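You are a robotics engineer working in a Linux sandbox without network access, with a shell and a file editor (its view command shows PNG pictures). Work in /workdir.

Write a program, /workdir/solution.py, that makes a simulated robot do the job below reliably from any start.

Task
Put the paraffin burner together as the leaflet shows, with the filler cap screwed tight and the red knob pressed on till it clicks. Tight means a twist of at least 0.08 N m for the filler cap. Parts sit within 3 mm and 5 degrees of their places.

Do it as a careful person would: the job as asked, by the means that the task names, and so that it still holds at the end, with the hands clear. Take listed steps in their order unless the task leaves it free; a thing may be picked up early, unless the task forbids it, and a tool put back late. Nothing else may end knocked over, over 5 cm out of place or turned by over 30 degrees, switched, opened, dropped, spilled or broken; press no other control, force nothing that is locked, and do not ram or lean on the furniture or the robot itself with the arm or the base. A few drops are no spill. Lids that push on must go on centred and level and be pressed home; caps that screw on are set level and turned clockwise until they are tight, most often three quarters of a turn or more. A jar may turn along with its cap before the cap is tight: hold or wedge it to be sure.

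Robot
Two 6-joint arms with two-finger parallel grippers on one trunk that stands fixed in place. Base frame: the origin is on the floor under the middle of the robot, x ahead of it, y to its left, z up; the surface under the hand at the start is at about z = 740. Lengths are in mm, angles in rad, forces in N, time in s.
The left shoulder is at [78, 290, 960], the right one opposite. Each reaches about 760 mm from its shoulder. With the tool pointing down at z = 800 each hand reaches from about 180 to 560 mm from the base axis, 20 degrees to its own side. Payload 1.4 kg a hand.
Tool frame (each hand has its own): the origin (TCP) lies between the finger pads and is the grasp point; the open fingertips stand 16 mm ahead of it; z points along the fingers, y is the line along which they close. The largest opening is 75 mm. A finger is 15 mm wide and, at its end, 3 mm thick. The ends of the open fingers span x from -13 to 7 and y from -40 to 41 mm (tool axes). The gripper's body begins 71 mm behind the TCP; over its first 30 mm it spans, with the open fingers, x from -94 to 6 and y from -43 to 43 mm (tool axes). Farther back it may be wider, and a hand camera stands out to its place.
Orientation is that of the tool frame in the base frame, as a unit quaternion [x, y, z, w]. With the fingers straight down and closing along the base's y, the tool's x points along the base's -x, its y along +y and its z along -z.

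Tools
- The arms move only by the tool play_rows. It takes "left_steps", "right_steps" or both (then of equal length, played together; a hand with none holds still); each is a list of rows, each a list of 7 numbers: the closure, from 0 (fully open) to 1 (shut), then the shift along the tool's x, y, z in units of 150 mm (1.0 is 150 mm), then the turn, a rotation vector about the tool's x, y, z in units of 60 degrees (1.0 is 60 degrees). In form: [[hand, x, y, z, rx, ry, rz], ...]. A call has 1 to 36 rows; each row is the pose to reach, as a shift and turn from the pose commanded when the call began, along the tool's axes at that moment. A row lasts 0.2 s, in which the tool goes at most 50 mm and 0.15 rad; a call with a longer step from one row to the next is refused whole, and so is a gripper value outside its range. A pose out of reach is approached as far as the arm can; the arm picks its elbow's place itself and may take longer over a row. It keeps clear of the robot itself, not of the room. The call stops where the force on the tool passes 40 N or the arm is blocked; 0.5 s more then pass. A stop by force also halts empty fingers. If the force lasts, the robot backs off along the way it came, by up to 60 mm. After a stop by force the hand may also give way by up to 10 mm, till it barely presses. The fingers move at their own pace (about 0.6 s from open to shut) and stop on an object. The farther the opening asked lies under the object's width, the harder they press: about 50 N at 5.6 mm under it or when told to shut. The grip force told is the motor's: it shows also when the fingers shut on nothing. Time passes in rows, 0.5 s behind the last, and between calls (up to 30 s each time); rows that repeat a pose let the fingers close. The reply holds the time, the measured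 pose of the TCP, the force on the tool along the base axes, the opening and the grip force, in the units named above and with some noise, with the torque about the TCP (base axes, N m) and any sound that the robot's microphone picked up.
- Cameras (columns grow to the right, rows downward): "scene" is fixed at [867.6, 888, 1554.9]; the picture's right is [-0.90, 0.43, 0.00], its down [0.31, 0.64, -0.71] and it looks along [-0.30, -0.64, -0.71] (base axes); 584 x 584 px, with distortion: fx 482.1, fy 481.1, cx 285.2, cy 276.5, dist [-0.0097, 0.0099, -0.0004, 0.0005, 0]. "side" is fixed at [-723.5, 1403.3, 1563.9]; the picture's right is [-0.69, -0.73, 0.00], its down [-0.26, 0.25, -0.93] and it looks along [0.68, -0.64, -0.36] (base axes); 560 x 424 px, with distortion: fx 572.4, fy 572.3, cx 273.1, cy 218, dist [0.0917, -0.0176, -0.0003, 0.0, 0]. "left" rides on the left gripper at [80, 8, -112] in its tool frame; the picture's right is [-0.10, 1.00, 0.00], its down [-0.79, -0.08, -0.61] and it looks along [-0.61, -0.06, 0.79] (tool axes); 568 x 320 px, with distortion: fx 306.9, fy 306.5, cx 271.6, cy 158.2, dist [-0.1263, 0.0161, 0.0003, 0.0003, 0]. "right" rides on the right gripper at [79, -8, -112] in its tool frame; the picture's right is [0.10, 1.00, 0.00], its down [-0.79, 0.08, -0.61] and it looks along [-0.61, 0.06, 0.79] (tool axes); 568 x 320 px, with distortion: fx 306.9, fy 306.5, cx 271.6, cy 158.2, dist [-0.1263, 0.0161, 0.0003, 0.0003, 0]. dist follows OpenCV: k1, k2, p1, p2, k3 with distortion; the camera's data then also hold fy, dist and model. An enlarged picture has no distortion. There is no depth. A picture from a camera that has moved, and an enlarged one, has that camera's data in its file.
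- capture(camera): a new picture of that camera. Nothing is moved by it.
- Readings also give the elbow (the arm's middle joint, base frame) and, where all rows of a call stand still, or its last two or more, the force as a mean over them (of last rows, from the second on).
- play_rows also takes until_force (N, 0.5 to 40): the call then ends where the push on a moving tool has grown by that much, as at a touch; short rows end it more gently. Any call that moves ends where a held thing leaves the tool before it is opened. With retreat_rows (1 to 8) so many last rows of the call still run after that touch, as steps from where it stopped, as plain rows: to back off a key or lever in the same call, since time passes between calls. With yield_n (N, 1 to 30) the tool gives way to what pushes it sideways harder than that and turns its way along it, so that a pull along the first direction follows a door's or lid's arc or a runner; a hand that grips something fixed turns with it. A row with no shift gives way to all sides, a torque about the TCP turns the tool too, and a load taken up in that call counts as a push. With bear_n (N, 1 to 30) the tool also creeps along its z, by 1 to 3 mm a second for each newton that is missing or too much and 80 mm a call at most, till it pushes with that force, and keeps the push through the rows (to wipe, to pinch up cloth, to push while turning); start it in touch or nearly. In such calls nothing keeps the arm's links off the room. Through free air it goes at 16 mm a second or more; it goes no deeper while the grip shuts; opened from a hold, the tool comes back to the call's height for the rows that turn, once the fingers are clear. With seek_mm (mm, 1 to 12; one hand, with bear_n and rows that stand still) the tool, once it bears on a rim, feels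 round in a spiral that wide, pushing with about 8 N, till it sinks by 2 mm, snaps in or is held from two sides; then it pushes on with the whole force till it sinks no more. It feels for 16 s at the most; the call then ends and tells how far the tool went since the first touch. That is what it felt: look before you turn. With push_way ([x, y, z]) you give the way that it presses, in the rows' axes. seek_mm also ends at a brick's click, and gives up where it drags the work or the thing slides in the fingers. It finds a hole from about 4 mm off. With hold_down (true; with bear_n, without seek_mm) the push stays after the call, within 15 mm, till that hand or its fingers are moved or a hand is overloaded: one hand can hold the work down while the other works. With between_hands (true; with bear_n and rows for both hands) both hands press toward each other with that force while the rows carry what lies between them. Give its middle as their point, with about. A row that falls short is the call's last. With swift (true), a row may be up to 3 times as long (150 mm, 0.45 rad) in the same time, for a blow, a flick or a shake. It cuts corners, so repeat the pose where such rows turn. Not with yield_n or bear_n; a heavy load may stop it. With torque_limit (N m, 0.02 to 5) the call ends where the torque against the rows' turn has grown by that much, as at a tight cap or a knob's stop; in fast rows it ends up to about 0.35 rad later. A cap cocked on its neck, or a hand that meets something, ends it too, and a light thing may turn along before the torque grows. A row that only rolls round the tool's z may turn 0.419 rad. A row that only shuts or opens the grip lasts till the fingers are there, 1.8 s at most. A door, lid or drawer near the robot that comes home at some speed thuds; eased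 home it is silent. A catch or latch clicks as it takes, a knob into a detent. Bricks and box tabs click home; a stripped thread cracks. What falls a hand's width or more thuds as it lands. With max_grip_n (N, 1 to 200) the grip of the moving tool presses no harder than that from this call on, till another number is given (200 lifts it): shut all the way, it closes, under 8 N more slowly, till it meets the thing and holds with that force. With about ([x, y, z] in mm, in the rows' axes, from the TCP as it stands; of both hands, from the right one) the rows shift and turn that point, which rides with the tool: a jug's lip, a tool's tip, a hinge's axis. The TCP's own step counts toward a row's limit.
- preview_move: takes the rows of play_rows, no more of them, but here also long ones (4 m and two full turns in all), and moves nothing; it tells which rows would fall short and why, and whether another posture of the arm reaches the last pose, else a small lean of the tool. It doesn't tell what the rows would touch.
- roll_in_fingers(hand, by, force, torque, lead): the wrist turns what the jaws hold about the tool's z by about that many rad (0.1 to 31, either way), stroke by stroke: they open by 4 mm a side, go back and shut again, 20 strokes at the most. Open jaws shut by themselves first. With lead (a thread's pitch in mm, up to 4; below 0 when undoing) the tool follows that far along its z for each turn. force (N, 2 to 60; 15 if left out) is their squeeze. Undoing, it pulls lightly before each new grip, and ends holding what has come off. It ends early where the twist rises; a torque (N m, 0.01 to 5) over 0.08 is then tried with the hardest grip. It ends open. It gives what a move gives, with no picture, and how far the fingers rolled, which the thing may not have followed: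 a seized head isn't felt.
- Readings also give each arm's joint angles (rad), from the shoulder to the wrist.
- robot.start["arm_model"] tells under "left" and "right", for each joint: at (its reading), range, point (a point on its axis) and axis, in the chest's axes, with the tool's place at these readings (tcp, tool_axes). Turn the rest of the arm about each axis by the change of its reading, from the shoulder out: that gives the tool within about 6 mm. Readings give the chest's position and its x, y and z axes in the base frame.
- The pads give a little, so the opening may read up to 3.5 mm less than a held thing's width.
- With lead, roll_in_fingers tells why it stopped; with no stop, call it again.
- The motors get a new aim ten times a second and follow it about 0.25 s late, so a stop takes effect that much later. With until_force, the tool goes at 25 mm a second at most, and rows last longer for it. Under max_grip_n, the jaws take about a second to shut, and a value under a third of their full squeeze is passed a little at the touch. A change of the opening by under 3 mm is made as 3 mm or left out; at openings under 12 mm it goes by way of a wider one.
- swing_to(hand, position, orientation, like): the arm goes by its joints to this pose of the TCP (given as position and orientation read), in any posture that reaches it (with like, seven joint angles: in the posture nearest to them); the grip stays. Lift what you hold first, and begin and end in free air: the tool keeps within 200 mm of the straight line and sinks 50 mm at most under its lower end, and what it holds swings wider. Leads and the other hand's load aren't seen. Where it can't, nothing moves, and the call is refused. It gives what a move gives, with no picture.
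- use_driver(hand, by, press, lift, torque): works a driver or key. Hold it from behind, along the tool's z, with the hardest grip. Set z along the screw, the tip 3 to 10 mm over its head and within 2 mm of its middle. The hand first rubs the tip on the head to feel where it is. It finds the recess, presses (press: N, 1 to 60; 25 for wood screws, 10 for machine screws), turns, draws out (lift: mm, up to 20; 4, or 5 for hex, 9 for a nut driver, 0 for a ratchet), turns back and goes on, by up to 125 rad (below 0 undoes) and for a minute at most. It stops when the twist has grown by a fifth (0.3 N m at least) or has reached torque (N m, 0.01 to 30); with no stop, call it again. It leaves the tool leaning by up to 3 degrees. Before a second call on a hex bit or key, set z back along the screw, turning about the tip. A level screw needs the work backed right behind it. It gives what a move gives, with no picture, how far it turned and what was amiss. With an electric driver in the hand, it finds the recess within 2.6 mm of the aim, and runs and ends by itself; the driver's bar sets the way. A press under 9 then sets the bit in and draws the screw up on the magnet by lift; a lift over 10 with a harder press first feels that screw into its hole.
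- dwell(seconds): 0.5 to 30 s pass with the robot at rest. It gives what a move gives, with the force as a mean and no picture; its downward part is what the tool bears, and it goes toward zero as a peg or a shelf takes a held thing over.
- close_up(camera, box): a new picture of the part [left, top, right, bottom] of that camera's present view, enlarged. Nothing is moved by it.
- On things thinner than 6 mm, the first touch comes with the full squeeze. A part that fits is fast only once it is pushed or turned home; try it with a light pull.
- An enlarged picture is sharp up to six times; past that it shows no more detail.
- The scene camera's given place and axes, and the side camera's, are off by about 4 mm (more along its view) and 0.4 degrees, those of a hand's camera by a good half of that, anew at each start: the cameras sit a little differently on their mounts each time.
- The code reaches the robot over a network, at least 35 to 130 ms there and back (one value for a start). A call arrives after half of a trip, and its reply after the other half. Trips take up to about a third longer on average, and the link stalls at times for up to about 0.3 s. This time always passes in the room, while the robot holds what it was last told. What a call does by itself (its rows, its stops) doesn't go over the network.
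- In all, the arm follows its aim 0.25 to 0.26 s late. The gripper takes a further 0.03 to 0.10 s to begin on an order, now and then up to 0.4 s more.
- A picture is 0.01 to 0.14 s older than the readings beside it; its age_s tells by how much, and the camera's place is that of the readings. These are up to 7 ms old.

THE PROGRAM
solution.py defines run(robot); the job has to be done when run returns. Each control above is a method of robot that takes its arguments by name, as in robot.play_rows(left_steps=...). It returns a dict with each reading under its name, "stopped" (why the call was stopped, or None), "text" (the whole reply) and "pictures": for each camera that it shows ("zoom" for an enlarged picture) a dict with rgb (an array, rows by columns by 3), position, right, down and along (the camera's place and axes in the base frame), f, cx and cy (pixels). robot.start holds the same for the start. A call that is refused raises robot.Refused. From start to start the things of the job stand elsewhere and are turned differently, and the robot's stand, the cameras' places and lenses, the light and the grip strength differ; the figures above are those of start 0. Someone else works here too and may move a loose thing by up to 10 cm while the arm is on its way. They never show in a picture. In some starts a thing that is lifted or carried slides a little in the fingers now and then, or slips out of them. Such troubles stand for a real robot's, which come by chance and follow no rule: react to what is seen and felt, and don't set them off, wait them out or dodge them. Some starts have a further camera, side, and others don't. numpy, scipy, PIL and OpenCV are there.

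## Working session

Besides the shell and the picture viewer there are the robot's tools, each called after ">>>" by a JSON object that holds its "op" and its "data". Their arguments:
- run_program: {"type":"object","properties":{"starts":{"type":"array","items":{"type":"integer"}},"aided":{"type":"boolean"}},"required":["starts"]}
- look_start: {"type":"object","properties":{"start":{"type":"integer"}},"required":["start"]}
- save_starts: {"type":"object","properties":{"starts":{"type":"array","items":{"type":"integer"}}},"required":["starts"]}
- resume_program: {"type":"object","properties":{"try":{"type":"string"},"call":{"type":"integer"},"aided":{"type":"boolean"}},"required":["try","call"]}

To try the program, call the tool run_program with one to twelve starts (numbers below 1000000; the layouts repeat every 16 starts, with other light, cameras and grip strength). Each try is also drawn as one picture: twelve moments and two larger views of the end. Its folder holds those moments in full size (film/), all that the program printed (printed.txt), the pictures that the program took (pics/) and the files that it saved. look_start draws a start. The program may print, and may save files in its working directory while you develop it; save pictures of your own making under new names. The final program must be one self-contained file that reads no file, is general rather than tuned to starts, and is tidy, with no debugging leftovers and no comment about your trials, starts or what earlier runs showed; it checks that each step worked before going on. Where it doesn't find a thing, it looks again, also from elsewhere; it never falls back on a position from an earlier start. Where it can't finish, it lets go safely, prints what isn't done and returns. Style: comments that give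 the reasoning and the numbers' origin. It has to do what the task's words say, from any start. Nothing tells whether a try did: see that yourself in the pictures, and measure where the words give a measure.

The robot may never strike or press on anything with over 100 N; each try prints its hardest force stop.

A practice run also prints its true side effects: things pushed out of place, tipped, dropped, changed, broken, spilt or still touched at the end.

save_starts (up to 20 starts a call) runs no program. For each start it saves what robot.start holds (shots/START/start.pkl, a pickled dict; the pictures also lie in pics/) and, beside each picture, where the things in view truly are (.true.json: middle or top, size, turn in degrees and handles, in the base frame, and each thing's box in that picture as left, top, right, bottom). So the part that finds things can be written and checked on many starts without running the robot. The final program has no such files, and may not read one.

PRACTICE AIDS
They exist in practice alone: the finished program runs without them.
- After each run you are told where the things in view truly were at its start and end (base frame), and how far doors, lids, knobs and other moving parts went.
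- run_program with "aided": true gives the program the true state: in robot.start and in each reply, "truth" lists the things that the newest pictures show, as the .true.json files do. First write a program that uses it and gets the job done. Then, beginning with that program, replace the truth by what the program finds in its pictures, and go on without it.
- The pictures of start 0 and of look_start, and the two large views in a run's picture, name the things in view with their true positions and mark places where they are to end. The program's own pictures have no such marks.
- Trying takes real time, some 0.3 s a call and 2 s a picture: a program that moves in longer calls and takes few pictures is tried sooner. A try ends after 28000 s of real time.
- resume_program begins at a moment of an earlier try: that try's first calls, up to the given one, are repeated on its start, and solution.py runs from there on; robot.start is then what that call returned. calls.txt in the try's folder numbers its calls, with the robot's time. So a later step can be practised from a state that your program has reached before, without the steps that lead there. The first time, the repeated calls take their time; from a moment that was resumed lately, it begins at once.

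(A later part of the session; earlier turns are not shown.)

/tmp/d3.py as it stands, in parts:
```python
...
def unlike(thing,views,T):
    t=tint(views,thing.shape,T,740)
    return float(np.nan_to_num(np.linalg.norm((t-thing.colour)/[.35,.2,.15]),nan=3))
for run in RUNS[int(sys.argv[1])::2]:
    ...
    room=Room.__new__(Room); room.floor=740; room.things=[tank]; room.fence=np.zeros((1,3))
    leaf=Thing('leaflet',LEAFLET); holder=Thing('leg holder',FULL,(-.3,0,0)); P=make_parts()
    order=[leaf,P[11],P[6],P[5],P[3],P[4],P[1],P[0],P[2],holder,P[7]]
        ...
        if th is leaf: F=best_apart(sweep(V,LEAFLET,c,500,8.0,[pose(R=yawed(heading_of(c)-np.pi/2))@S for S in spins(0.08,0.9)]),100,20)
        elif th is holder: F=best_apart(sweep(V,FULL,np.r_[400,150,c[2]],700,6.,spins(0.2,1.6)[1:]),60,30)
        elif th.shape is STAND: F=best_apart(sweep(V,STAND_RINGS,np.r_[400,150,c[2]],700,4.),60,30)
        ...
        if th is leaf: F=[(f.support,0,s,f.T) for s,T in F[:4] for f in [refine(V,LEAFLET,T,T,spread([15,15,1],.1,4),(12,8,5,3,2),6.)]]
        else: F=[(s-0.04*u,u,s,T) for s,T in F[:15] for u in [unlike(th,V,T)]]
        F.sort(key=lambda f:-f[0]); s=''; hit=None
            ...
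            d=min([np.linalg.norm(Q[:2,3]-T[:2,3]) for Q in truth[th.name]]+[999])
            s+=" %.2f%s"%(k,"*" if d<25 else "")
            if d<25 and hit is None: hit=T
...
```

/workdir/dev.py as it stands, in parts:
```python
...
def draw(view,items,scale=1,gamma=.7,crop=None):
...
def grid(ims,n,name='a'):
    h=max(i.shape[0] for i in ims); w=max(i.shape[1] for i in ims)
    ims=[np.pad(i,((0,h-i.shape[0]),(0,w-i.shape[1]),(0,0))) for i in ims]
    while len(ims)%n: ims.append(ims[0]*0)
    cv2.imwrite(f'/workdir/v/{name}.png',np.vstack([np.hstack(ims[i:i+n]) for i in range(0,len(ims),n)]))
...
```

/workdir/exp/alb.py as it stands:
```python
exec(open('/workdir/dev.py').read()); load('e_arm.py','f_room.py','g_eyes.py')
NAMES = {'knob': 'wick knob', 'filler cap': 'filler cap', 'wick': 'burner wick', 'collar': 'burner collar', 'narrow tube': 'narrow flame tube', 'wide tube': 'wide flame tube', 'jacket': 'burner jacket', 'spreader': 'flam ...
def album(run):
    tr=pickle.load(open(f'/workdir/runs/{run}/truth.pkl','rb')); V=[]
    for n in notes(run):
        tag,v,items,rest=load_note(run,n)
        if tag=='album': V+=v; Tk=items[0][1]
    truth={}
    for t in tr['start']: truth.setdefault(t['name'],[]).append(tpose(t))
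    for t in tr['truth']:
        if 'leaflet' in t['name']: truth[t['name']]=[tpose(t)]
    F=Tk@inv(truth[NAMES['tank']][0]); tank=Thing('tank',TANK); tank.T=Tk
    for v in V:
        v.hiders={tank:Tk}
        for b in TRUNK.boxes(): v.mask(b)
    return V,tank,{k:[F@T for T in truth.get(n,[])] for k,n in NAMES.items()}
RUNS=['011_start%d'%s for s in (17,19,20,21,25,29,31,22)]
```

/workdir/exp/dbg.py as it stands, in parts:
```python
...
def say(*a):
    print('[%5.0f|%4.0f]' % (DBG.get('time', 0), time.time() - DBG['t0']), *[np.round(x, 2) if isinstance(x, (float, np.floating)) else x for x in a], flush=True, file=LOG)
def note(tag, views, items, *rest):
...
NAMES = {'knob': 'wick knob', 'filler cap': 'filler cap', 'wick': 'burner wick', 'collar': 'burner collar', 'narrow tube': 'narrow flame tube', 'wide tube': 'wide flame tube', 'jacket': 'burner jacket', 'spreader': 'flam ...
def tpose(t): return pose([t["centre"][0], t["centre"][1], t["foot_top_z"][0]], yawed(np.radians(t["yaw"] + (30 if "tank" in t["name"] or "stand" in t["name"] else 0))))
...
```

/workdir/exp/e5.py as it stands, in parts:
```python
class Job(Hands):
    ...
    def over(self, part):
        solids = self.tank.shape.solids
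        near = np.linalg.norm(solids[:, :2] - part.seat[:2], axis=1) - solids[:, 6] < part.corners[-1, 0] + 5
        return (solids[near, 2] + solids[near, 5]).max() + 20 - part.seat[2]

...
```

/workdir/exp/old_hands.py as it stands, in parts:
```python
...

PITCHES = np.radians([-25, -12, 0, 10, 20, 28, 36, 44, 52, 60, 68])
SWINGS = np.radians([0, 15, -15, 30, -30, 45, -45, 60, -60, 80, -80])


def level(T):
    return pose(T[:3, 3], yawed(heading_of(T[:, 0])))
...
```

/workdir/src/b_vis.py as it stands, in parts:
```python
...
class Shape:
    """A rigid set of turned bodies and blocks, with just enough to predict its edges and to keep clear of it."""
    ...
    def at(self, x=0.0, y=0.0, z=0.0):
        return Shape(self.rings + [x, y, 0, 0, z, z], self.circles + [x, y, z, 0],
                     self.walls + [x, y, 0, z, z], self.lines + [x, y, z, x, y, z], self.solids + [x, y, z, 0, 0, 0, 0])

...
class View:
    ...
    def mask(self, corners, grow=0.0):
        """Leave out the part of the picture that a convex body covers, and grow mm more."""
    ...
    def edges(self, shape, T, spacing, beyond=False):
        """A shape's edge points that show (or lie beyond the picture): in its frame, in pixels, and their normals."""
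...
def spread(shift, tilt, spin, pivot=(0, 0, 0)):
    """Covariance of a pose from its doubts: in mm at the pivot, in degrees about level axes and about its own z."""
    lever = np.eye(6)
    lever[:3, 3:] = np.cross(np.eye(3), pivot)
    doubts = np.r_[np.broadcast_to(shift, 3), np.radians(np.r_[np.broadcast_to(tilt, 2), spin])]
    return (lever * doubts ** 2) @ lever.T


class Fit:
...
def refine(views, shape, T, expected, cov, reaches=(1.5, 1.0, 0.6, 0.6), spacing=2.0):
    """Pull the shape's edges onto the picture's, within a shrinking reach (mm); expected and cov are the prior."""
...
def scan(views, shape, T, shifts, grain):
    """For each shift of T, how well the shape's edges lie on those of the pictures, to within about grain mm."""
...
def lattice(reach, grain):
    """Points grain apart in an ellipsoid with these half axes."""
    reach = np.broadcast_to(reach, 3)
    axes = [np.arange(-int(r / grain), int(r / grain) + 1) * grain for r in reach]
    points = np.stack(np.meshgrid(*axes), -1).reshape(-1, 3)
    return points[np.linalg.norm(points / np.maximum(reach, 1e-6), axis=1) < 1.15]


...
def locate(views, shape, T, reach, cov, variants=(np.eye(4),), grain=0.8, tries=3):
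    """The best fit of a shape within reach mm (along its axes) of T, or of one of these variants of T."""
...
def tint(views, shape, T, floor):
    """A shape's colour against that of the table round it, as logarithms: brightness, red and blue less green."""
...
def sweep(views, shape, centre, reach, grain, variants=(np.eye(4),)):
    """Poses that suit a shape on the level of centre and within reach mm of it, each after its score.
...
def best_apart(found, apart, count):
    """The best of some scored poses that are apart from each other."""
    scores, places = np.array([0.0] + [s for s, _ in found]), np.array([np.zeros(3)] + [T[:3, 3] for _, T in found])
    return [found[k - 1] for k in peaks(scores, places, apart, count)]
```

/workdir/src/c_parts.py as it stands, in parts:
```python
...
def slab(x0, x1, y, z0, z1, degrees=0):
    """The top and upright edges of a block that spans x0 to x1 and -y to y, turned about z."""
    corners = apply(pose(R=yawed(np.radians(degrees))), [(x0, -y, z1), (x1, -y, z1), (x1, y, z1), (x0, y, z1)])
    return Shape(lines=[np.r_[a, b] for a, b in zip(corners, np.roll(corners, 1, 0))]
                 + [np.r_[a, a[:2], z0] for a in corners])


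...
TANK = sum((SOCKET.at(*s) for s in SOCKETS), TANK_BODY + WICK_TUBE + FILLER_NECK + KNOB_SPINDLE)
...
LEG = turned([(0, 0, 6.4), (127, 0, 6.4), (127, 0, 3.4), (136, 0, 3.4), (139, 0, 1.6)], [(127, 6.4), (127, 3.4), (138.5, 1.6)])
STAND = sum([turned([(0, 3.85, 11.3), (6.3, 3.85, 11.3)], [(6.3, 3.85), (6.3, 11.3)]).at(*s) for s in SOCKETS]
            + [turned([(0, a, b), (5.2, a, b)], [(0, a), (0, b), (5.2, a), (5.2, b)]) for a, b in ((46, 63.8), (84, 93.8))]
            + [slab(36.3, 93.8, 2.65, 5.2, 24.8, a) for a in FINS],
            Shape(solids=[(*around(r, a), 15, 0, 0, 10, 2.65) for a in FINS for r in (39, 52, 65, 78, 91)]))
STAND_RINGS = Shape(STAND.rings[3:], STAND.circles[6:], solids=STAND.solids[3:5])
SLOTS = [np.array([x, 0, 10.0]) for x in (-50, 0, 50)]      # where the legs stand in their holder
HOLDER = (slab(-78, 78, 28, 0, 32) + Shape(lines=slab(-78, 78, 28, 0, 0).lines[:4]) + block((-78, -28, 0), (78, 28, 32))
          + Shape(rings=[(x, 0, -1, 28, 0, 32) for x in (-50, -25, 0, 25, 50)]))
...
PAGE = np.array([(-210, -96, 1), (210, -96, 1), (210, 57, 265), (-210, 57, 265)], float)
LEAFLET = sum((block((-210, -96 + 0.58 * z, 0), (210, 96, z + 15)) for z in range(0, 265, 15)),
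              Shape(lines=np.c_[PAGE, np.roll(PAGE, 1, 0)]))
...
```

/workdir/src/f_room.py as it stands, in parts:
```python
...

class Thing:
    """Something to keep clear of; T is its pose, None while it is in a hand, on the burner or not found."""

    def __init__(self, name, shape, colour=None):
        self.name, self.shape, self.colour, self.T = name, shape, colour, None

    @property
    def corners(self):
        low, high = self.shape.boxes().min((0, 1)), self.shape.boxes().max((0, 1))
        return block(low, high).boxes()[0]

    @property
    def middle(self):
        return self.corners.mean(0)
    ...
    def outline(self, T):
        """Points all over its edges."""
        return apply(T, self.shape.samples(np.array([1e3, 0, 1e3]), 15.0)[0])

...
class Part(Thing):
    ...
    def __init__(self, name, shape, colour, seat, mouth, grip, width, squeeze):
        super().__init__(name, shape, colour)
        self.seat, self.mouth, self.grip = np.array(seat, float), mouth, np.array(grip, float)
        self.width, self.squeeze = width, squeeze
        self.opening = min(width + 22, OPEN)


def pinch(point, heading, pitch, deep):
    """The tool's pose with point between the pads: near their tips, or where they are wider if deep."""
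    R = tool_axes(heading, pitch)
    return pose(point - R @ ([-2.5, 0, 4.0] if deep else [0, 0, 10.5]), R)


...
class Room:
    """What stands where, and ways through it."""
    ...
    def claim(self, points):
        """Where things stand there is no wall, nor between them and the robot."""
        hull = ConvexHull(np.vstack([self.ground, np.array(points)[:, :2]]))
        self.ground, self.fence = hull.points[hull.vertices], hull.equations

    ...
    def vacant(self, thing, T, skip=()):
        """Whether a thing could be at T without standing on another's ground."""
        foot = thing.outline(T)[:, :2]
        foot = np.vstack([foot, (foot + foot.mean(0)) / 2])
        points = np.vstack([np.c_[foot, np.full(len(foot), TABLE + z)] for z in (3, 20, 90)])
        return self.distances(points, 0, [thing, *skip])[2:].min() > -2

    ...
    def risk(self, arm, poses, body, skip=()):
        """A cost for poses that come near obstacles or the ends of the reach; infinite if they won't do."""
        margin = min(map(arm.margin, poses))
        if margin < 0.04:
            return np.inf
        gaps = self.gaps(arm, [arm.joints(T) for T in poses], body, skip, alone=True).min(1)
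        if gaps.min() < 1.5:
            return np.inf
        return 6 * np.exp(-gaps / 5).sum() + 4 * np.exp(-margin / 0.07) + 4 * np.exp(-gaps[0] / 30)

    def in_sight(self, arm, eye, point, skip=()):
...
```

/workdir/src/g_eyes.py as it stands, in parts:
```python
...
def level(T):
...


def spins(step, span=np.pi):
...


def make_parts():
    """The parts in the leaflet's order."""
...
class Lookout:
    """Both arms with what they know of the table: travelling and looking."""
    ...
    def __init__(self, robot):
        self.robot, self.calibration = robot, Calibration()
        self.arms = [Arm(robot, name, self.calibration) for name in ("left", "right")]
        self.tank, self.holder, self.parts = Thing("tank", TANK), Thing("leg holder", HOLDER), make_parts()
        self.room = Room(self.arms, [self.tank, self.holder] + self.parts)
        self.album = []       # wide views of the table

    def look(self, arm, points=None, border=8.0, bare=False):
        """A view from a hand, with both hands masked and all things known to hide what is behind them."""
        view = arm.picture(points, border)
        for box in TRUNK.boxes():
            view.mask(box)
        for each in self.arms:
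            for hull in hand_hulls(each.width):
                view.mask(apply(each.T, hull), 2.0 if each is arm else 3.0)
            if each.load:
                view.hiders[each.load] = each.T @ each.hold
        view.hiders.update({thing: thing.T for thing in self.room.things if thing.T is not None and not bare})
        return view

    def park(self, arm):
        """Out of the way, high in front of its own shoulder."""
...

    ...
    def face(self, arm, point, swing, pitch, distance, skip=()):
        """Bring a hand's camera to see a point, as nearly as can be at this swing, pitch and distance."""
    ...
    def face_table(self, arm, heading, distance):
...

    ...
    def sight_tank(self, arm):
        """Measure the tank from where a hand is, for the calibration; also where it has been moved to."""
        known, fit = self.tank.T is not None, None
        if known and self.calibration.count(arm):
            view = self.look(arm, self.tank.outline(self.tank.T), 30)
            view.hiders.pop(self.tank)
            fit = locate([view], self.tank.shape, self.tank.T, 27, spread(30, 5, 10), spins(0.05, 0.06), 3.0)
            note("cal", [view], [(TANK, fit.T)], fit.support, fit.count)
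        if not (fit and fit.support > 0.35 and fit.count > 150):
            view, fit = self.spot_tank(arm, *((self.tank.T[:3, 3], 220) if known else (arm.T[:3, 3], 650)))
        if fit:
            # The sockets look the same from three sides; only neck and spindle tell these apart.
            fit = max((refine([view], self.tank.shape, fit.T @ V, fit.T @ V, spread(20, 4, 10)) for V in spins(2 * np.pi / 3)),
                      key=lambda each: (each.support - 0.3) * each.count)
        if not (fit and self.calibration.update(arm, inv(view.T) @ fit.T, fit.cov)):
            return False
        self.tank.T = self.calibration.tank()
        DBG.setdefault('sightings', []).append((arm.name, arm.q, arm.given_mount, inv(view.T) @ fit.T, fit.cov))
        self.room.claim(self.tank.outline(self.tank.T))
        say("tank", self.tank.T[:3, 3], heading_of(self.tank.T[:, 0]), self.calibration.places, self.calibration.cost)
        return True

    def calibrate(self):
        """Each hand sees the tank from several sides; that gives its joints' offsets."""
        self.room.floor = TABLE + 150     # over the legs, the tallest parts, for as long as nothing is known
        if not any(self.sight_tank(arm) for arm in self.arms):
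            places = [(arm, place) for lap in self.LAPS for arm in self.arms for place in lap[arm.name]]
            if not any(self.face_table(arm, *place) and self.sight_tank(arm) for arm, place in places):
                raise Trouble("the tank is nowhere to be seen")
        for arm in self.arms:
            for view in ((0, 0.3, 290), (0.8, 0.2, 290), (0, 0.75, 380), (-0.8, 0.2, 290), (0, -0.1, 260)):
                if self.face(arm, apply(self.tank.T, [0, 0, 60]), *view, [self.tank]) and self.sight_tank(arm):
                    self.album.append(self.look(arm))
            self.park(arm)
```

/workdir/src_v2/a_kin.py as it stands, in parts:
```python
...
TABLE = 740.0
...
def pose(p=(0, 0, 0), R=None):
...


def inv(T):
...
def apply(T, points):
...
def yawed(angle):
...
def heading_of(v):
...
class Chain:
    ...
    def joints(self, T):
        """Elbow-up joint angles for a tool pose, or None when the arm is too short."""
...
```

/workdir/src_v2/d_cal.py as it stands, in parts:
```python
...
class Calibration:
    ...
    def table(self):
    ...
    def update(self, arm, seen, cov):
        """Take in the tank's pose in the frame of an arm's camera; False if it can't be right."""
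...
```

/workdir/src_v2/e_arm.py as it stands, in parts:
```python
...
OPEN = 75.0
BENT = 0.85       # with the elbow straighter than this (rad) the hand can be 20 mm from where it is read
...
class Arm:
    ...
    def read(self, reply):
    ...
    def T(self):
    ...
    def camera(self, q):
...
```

```bash
cd /workdir && cat > /tmp/d4.py <<'EOF'
exec(open('/workdir/exp/alb.py').read())
FULL=sum((LEG.at(*s) for s in SLOTS),HOLDER); ims=[]
for run in RUNS[:7]:
    V,tank,truth=album(run); T=truth['leg holder'][0]
    vs=[v for v in V if len(v.edges(FULL,T,2.)[0])>300]
    vs.sort(key=lambda v:np.linalg.norm(v.T[:3,3]-T[:3,3]))
    f=refine(vs,FULL,T,T,spread([8,8,1],.1,3),(6,4,2.5,2,2))
    legs=sum((LEG.at(*s) for s in SLOTS),Shape()); sh=lattice([6,6,0],2.)
    top=slab(-78,78,28,32,32); top=Shape(lines=top.lines[:4]); foot=Shape(lines=HOLDER.lines[8:],rings=HOLDER.rings); up=Shape(lines=HOLDER.lines[4:8],rings=HOLDER.rings)
    print(run,len(vs),f.support,[[round(scan(vs,s,f.T,sh,g).max(),2) for g in (2,3,4,6)] for s in (legs,top,foot,up)])
    for v in vs[:2]: ims.append(draw(v,[(FULL,f.T)],3,crop=380)[::-1,::-1])
grid(ims,5)
EOF
python3 /tmp/d4.py
```

```text
011_start17 3 0.3471618909525379 [[np.float64(0.18), np.float64(0.15), np.float64(0.11), np.float64(0.08)], [np.float64(0.21), np.float64(0.23), np.float64(0.21), np.float64(0.17)], [np.float64(0.35), np.float64(0.38), np.float64(0.39), np.float64(0.36)], [np.float64(0.15), np.float64(0.16), np.float64(0.17), np.float64(0.15)]]
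011_start19 8 0.18662525659581505 [[np.float64(0.12), np.float64(0.13), np.float64(0.14), np.float64(0.15)], [np.float64(0.08), np.float64(0.1), np.float64(0.11), np.float64(0.1)], [np.float64(0.22), np.float64(0.31), np.float64(0.34), np.float64(0.37)], [np.float64(0.07), np.float64(0.08), np.float64(0.08), np.float64(0.06)]]
011_start20 7 0.39821312613600357 [[np.float64(0.25), np.float64(0.23), np.float64(0.2), np.float64(0.16)], [np.float64(0.25), np.float64(0.29), np.float64(0.3), np.float64(0.25)], [np.float64(0.4), np.float64(0.41), np.float64(0.44), np.float64(0.43)], [np.float64(0.28), np.float64(0.27), np.float64(0.23), np.float64(0.19)]]
011_start21 3 0.24972362137262033 [[np.float64(0.2), np.float64(0.17), np.float64(0.13), np.float64(0.1)], [np.float64(0.19), np.float64(0.2), np.float64(0.22), np.float64(0.18)], [np.float64(0.25), np.float64(0.29), np.float64(0.32), np.float64(0.3)], [np.float64(0.16), np.float64(0.16), np.float64(0.1), np.float64(0.1)]]
011_start25 6 0.31700808440599715 [[np.float64(0.22), np.float64(0.2), np.float64(0.17), np.float64(0.13)], [np.float64(0.23), np.float64(0.25), np.float64(0.24), np.float64(0.22)], [np.float64(0.33), np.float64(0.37), np.float64(0.38), np.float64(0.37)], [np.float64(0.16), np.float64(0.15), np.float64(0.14), np.float64(0.09)]]
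011_start29 4 0.4073098020192947 [[np.float64(0.23), np.float64(0.17), np.float64(0.13), np.float64(0.1)], [np.float64(0.31), np.float64(0.33), np.float64(0.32), np.float64(0.27)], [np.float64(0.35), np.float64(0.4), np.float64(0.41), np.float64(0.37)], [np.float64(0.19), np.float64(0.18), np.float64(0.14), np.float64(0.1)]]
011_start31 5 0.32300576304504247 [[np.float64(0.21), np.float64(0.19), np.float64(0.16), np.float64(0.12)], [np.float64(0.28), np.float64(0.3), np.float64(0.28), np.float64(0.23)], [np.float64(0.38), np.float64(0.4), np.float64(0.41), np.float64(0.36)], [np.float64(0.12), np.float64(0.12), np.float64(0.06), np.float64(0.04)]]
```

View /workdir/v/a.png

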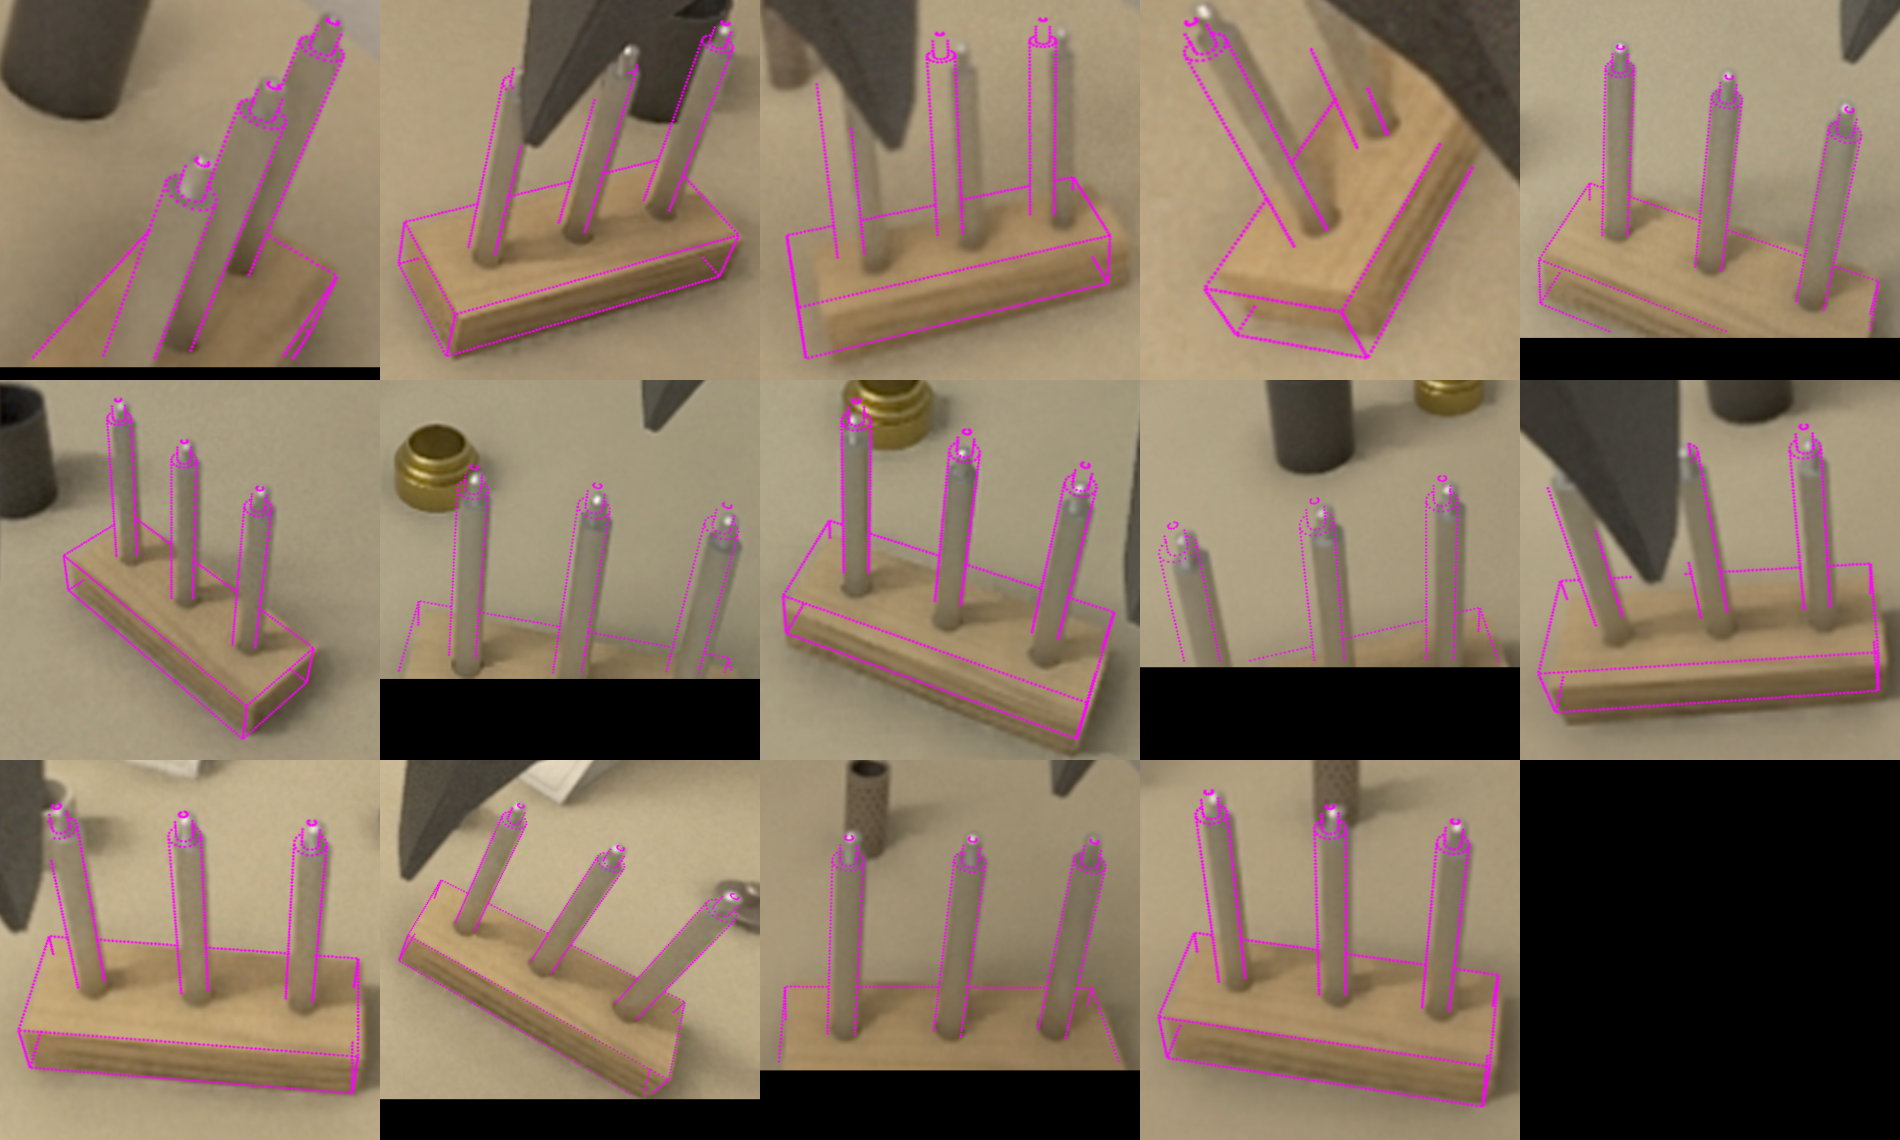

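```bash
cd /workdir && cat > /tmp/d5.py <<'EOF'
exec(open('/workdir/exp/alb.py').read())
for run in RUNS[int(sys.argv[1])::2]:
    V,tank,truth=album(run); c=tank.T[:3,3]
    room=Room.__new__(Room); room.floor=740; room.things=[tank]; room.fence=np.zeros((1,3))
    for p in make_parts():
        if p.shape is not LEG: p.T=truth[p.name][0]; room.things.append(p)
    th=Thing('leg holder',HOLDER); t0=time.time()
    F=best_apart(sweep(V,HOLDER,np.r_[400,150,c[2]],700,5.,spins(0.2,1.6)[1:]),60,30)
    F=[(s,T) for s,T in F if room.vacant(th,T)]
    print(run,'%.0fs'%(time.time()-t0),tint(V,HOLDER,truth[th.name][0],740),*['%.2f%s%s'%(s,'*' if np.linalg.norm(truth[th.name][0][:2,3]-T[:2,3])<25 else '',tint(V,HOLDER,T,740)) for s,T in F[:5]])
EOF
(python3 /tmp/d5.py 0 > /tmp/o0 2>&1 & python3 /tmp/d5.py 1 > /tmp/o1 2>&1; wait); cat /tmp/o0 /tmp/o1
```

```text
011_start17 22s [-0.3   0.11 -0.13] 0.28[-0.61 -0.07  0.13] 0.26[-0.47 -0.12  0.19] 0.25[-0.55  0.01  0.07] 0.25[-0.74 -0.07  0.08] 0.25[-0.38 -0.05  0.05]
011_start20 21s [-0.17  0.11 -0.13] 0.30*[-0.15  0.1  -0.13] 0.23[-0.53  0.19  0.04] 0.23[-0.27  0.11 -0.  ] 0.22[-0.33  0.1  -0.01] 0.22[-0.34  0.19  0.03]
011_start25 19s [-0.2   0.1  -0.13] 0.30[-0.62 -0.02  0.12] 0.27[-0.29  0.1   0.01] 0.26[-0.24  0.09  0.02] 0.26[-0.68 -0.   -0.  ] 0.25[nan nan nan]
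011_start31 20s [-0.16  0.09 -0.12] 0.27*[-0.16  0.09 -0.12] 0.27[-0.08  0.   -0.01] 0.25[-0.13  0.01 -0.03] 0.24[-0.68 -0.    0.03] 0.23[nan nan nan]
011_start19 19s [-0.14  0.1  -0.12] 0.23[-0.08  0.07 -0.08] 0.22[-0.07 -0.03  0.01] 0.21[ 0.21  0.01 -0.01] 0.21[-0.02 -0.   -0.  ] 0.18*[-0.16  0.1  -0.12]
011_start21 20s [-0.2   0.1  -0.14] 0.24*[-0.2   0.09 -0.13] 0.22[-1.28  0.01  0.05] 0.22[-0.85 -0.04  0.1 ] 0.21[-0.6   0.06  0.02] 0.21[-0.96  0.16  0.01]
011_start29 21s [-0.19  0.12 -0.13] 0.29[-1.05 -0.03  0.09] 0.25[-0.92 -0.03  0.01] 0.25*[-0.2   0.1  -0.13] 0.25[-0.88  0.06  0.04] 0.25[-0.2   0.03 -0.01]
011_start22 20s [-0.27  0.09 -0.13] 0.25[nan nan nan] 0.25*[-0.18  0.11 -0.15] 0.25[nan nan nan] 0.20[-0.2   0.03 -0.02] 0.19[-0.92 -0.02  0.06]
```

```bash
cd /workdir && python3 - <<'EOF'
s=open('/tmp/d3.py').read()
s=s.replace("return float(np.nan_to_num(np.linalg.norm((t-thing.colour)/[.35,.2,.15]),nan=3))","return float(np.fmin(np.linalg.norm((t-thing.colour)/([.25,.06,.06]+.15*np.abs(thing.colour))),5))")
s=s.replace("Thing('leg holder',FULL,(-.3,0,0))","Thing('leg holder',HOLDER,(-.2,.1,-.13))").replace("sweep(V,FULL,np.r_[400,150,c[2]],700,6.,spins(0.2,1.6)[1:]),60,30","sweep(V,HOLDER,np.r_[400,150,c[2]],700,5.,spins(0.2,1.6)[1:]),40,100")
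s=s.replace("(s-0.04*u,u,s,T) for s,T in F[:15]","(s-0.06*u,u,s,T) for s,T in F").replace('s+=" %.2f%s"%(k,"*" if d<25 else "")','s+=" %.2f%s"%(k,"*%.1f"%u if d<25 else "")').replace('F[:4]:','F[:3]:')
open('/tmp/d3.py','w').write(s)
EOF
(python3 /tmp/d3.py 0 > /tmp/o0 2>&1 & python3 /tmp/d3.py 1 > /tmp/o1 2>&1; wait); cat /tmp/o0 /tmp/o1 | cut -d'|' -f2-
```

```text
011_start17
pot   0.32*0.8 0.05 0.05 |jack  0.36*0.5 0.23 0.05 |wide  0.45*0.4 0.08 0.07 |coll  0.30*0.4 -0.07 -0.08 |narr  0.37*0.3 0.08 0.08 |fill  0.31*0.6 0.07 0.04 |knob  0.32*0.4 -0.04 -0.12 |wick  0.28*0.5 0.15 0.14 |leg   0.18*0.6 0.13 0.12 |spre  0.10*0.6 0.07 0.05 |
011_start20
pot   0.36*0.2 0.07 -0.07 |jack  0.51*0.1 0.10 -0.05 |wide  0.40*0.8 0.11 0.06 |coll  0.29*0.2 0.00 -0.10 |narr  0.42*0.2 0.02 0.01 |fill  0.30*1.0 0.16 0.12 |knob  0.33*0.4 -0.04 -0.10 |wick  0.20*1.1 0.10 0.09 |leg   0.29*0.2 0.13 0.13 |spre  0.21*0.4 0.14 0.12 |
011_start25
pot   0.35*0.3 -0.07 -0.09 |jack  0.42*0.3 0.20 0.06 |wide  0.41*0.5 0.14 0.10 |coll  -0.09 -0.10 -0.10 |narr  0.38*0.1 0.06 0.06 |fill  0.38*0.4 0.11 0.10 |knob  0.29*0.7 -0.08 -0.10 |wick  0.20 0.20*0.3 0.13 |leg   0.22*0.3 0.17 0.15 |spre  0.18 0.11*0.3 0.07 |
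011_start31
pot   0.34*0.3 -0.06 -0.07 |jack  0.53*0.2 0.21 0.06 |wide  0.45*0.3 0.10 0.10 |coll  0.22*0.4 -0.02 -0.07 |narr  0.39*0.2 0.08 0.07 |fill  0.37*0.5 0.12 0.09 |knob  0.25*0.8 -0.08 -0.10 |wick  0.27*0.5 0.11 0.09 |leg   0.26*0.3 0.15 0.14 |spre  0.19*0.3 0.09 0.01 |
011_start19
pot   0.31*0.5 -0.04 -0.05 |jack  0.53*0.1 0.12 0.01 |wide  0.27*1.2 0.11 0.11 |coll  0.07 0.06 -0.14 |narr  0.33*0.4 0.12*0.3 0.06 |fill  0.04 0.02 -0.02 |knob  0.35*0.8 -0.07 -0.09 |wick  0.21*0.4 0.09 0.08 |leg   0.17*0.2 0.12 0.09 |spre  0.37 0.35 0.10*0.4 |
011_start21
pot   0.34*0.2 -0.06 -0.08 |jack  0.32*0.2 0.16 -0.03 |wide  0.34*0.5 0.09 0.08 |coll  0.19*0.2 -0.09 -0.11 |narr  0.37*0.2 0.07 0.05 |fill  0.36*0.3 0.15 0.04 |knob  0.21*0.4 -0.03 -0.07 |wick  0.18*0.8 0.09 0.08 |leg   0.23*0.1 0.08 0.08 |spre  0.20 0.17*0.5 0.15 |
011_start29
pot   0.37*0.3 -0.06 -0.07 |jack  0.45*0.3 0.16 -0.04 |wide  0.42*0.4 0.07 0.06 |coll  0.32*0.7 -0.07 -0.09 |narr  0.40*0.2 0.07 0.06 |fill  0.17 0.12*1.9 0.09 |knob  0.39*0.4 -0.07 -0.12 |wick  0.30*0.4 0.08 0.06 |leg   0.24*0.0 0.14 0.11 |spre  0.19*0.2 0.07 0.06 |
011_start22
pot   0.31*0.4 -0.05 -0.06 |jack  0.36*0.7 0.09 -0.02 |wide  0.28*0.3 0.10 0.07 |coll  0.23*0.3 -0.08 -0.10 |narr  0.26*0.3 0.07 0.05 |fill  0.23*0.2 0.10 0.07 |knob  0.24*0.1 -0.01 -0.12 |wick  0.19*0.2 0.13 0.13 |leg   0.22*0.2 0.11 0.10 |spre  0.13 0.11*0.2 0.07 |
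```

```bash
cd /workdir && python3 - <<'EOF'
p='src/f_room.py'; s=open(p).read()
s=s.replace('''    """Something to keep clear of; T is its pose, None while it is in a hand, on the burner or not found."""

    def __init__(self, name, shape, colour=None):
        self.name, self.shape, self.colour, self.T = name, shape, colour, None
''','''    """Something to keep clear of. colour is its tint against the table's."""

    def __init__(self, name, shape, colour=(0, 0, 0)):
        self.name, self.shape, self.colour = name, shape, np.array(colour)
        self.T = None         # its pose; None while it is in a hand, on the burner or missing
        self.missing, self.last = True, None      # last: the place to begin the search at

    @property
    def round(self):
        return not len(self.shape.lines)

    def lose(self, place):
        self.T, self.missing, self.last = None, True, place

    def unlike(self, views, T):
        """How far the colour at T is from its own; it seldom passes 1.5 for the thing itself."""
        miss = (tint(views, self.shape, T, TABLE) - self.colour) / ([0.25, 0.06, 0.06] + 0.15 * np.abs(self.colour))
        return float(np.fmin(np.linalg.norm(miss), 5))
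''')
s=s.replace('''        self.opening = min(width + 22, OPEN)
''','''        self.opening, self.ajar = min(width + 22, OPEN), min(width + 12, OPEN)      # to take it and to let it go
        self.slot, self.done = None, False        # slot: a leg's place in the holder

    def holds(self):
        """The ways to hold it: its poses in the tool's frame. The pot stand is taken by a fin, from either end."""
        return [inv(pinch(self.grip, heading, pitch, self.grip[2] > 25)) for pitch in PITCHES for heading in (0, np.pi)[:2 - self.round]]
''')
s=s.replace('''class Thing:''','''PITCHES = np.radians([-25, -12, 0, 10, 20, 28, 36, 44, 52, 60, 68])
SWINGS = np.radians([0, 15, -15, 30, -30, 45, -45, 60, -60, 80, -80])


class Thing:''')
s=s.replace('''        gaps = self.gaps(arm, [arm.joints(T) for T in poses], body, skip, alone=True).min(1)
        if gaps.min() < 1.5:
            return np.inf
        return 6 * np.exp(-gaps / 5).sum() + 4 * np.exp(-margin / 0.07) + 4 * np.exp(-gaps[0] / 30)
''','''        qs = [arm.joints(T) for T in poses]
        gaps = self.gaps(arm, qs, body, skip, alone=True).min(1)
        if gaps.min() < 1.5:
            return np.inf
        return 6 * np.exp(-gaps / 5).sum() + 4 * np.exp(-margin / 0.07) + 4 * np.exp(-gaps[0] / 30) + 4 * max(BENT - qs[0][2], 0)
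''')
open(p,'w').write(s)

p='src/g_eyes.py'; s=open(p).read()
s=s.replace('''        self.tank, self.holder, self.parts = Thing("tank", TANK), Thing("leg holder", HOLDER), make_parts()
        self.room = Room(self.arms, [self.tank, self.holder] + self.parts)
        self.album = []       # wide views of the table
''','''        self.tank, self.leaflet, self.parts = Thing("tank", TANK), Thing("leaflet", LEAFLET), make_parts()
        self.holder = Thing("leg holder", HOLDER, (-0.2, 0.1, -0.13))
        self.legs = [part for part in self.parts if part.shape is LEG]
        for leg, slot in zip(self.legs, SLOTS):
            leg.slot, leg.missing = slot, False       # they are found with their holder
        self.room = Room(self.arms, [self.tank, self.leaflet, self.holder] + self.parts)
        self.album = []       # wide views of the table, for a search
''')
s=s.replace('''            view.mask(box)
        for each''','''            view.mask(box)
        if self.leaflet.T is not None:
            view.mask(apply(self.leaflet.T, PAGE)) if False else None
        for each''').replace('''        if self.leaflet.T is not None:
            view.mask(apply(self.leaflet.T, PAGE)) if False else None
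''','')
s=s.replace('''        self.tank.T = self.calibration.tank()
''','''        self.tank.T, self.tank.missing = self.calibration.tank(), False
''')
s=s.replace('''            self.park(arm)
''','''            self.park(arm)

    def measure(self, arm, thing, T, reach, turn=0.06):
        """A thing's pose within reach mm and turn rad of T, from an enlarged picture; None if it isn't there."""
        inside = [leg for leg in self.legs if thing is self.holder and leg.slot is not None]
        whole = Thing(thing.name, sum((LEG.at(*leg.slot) for leg in inside), thing.shape))
        view = self.look(arm, whole.outline(T), reach + 4)
        for each in [thing] + inside:
            view.hiders.pop(each, None)
        grain = max(0.8, reach / 12)
        cov = spread([reach, reach, 2.0], 1.0 if thing.shape is LEG else 0.3, 0.01 if thing.round else 20)
        fit = locate([view], whole.shape, T, [reach, reach, 0], cov, spins(grain / 60, 0 if thing.round else turn), grain, 4)
        unlike = thing.unlike([view], fit.T)
        note("see " + thing.name, [view], [(whole.shape, fit.T)], fit.support, fit.count, unlike, fit.T[:3, 3] - T[:3, 3], reach)
        if fit.support < 0.25 or fit.count < 30 or unlike > 3:
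            return None
        return fit.T if thing.shape is LEG else level(fit.T)

    def found(self, thing, T):
        thing.T, thing.missing = T, False
        self.room.claim(thing.outline(T))
        for leg in self.legs:
            if thing is self.holder and leg.slot is not None:
                leg.T = T @ pose(leg.slot)

    def brush_up(self):
        """Bring the album up to date with the calibration and with what is known to stand in front of what."""
        for view in self.album:
            view.T, view.cache = view.arm.camera(view.q), {}
            view.hiders.update({thing: thing.T for thing in self.room.things if thing.T is not None})
            if self.leaflet.T is not None:
                view.mask(apply(self.leaflet.T, PAGE), 3.0)

    def find_leaflet(self):
        """It faces the robot from behind the tank; it is only sought so as not to be knocked over."""
        centre = self.tank.T[:3, 3]
        variants = [pose(R=yawed(heading_of(centre) - np.pi / 2)) @ V for V in spins(0.08, 0.9)]
        found = [guess for guess in best_apart(sweep(self.album, LEAFLET, centre, 500, 8.0, variants), 100, 20)
                 if self.room.vacant(self.leaflet, guess[1])]
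        fits = [(score, refine(self.album, LEAFLET, T, T, spread([15, 15, 1], 0.1, 4), (12, 8, 5, 3, 2), 6.0)) for score, T in found[:4]]
        score, fit = max(fits, key=lambda pair: pair[0] + pair[1].support, default=(0, Fit(None)))
        say("leaflet", [(round(s, 2), round(f.support, 2), f.T[:2, 3].round()) for s, f in fits])
        if score + fit.support > 0.5:
            self.leaflet.T, self.leaflet.missing = level(fit.T), False
            note("leaflet", sorted(self.album, key=lambda v: -len(v.edges(LEAFLET, fit.T, 6.0)[0]))[:2], [(LEAFLET, fit.T)])

    def find(self, thing, centre, reach):
        """Seek a standing thing in the album, by its edges and its colour; make sure of it from close by."""
        shape, grain, variants = {STAND: (STAND_RINGS, 4.0, spins(1, 0)), HOLDER: (HOLDER, 5.0, spins(0.2, 1.5))}.get(
            thing.shape, (thing.shape, 3.0, spins(1, 0)))
        found = sweep(self.album, shape, np.r_[centre[:2], self.calibration.table], reach, grain, variants)
        found = [(score - 0.06 * thing.unlike(self.album, T), T) for score, T in best_apart(found, 8 * grain, 100)
                 if self.room.vacant(thing, T)]
        for score, T in best_apart(found, 30, 4):
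            point = apply(T, thing.middle)
            arms = sorted(self.arms, key=lambda arm: np.linalg.norm(point - arm.chain.base) + 1000 * bool(arm.load))
            say("guess", thing.name, score, T[:2, 3])
            for arm in arms if score > 0.05 else ():
                if self.face(arm, point, 0, 0.3, 300 + thing.size):
                    T = self.measure(arm, thing, T, 30, np.pi if thing is self.holder else np.pi / 3)
                    if T is not None and self.room.vacant(thing, T):
                        return self.found(thing, T)
                    break

    def search(self):
        """Find all that is missing: round where it last was, then all over the table."""
        order = sorted([self.holder] + self.parts, key=lambda thing: -thing.size)     # small ones may pass for bits of large ones
        self.room.floor = self.calibration.table + 150
        for thing in order:
            if thing.missing and thing.last is not None:
                for arm in self.arms:
                    for swing in (-0.6, 0, 0.6) if np.linalg.norm(thing.last - arm.chain.base) < 850 else ():
                        if self.face(arm, thing.last, swing, 0.2, 420, self.room.things):
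                            self.album.append(self.look(arm))
                    self.park(arm)
                self.brush_up()
                self.find(thing, thing.last, 170)
        for lap in self.LAPS:
            if any(thing.missing for thing in order):
                for arm in self.arms:
                    self.album += [self.look(arm) for place in lap[arm.name] if self.face_table(arm, *place)]
                    self.park(arm)
                if self.leaflet.missing:
                    self.brush_up()
                    self.find_leaflet()
                for thing in order:
                    if thing.missing:
                        self.brush_up()
                        self.find(thing, [350, 150], 750)
        self.room.floor, self.album = self.calibration.table, []
''')
open(p,'w').write(s)
EOF
cat > exp/e9.py <<'EOF'


def run(robot):
    job = Lookout(robot)
    job.calibrate()
    job.search()
    F = job.tank.T @ inv([tpose(t) for t in robot.start['truth'] if 'tank' in t['name']][0])
    for th in job.room.things:
        c = [F @ tpose(t) for t in robot.start['truth'] if t['name'] == NAMES.get(th.name)]
        say('RESULT', th.name, None if th.T is None else (th.T[:3, 3].round(), min([(th.T[:3, 3] - P[:3, 3]).round() for P in c], key=np.linalg.norm, default=None)))
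EOF
./mk.sh exp/dbg.py exp/e9.py && python3 -c "import solution" && rm -f log.txt
```

```text
(no output)
```

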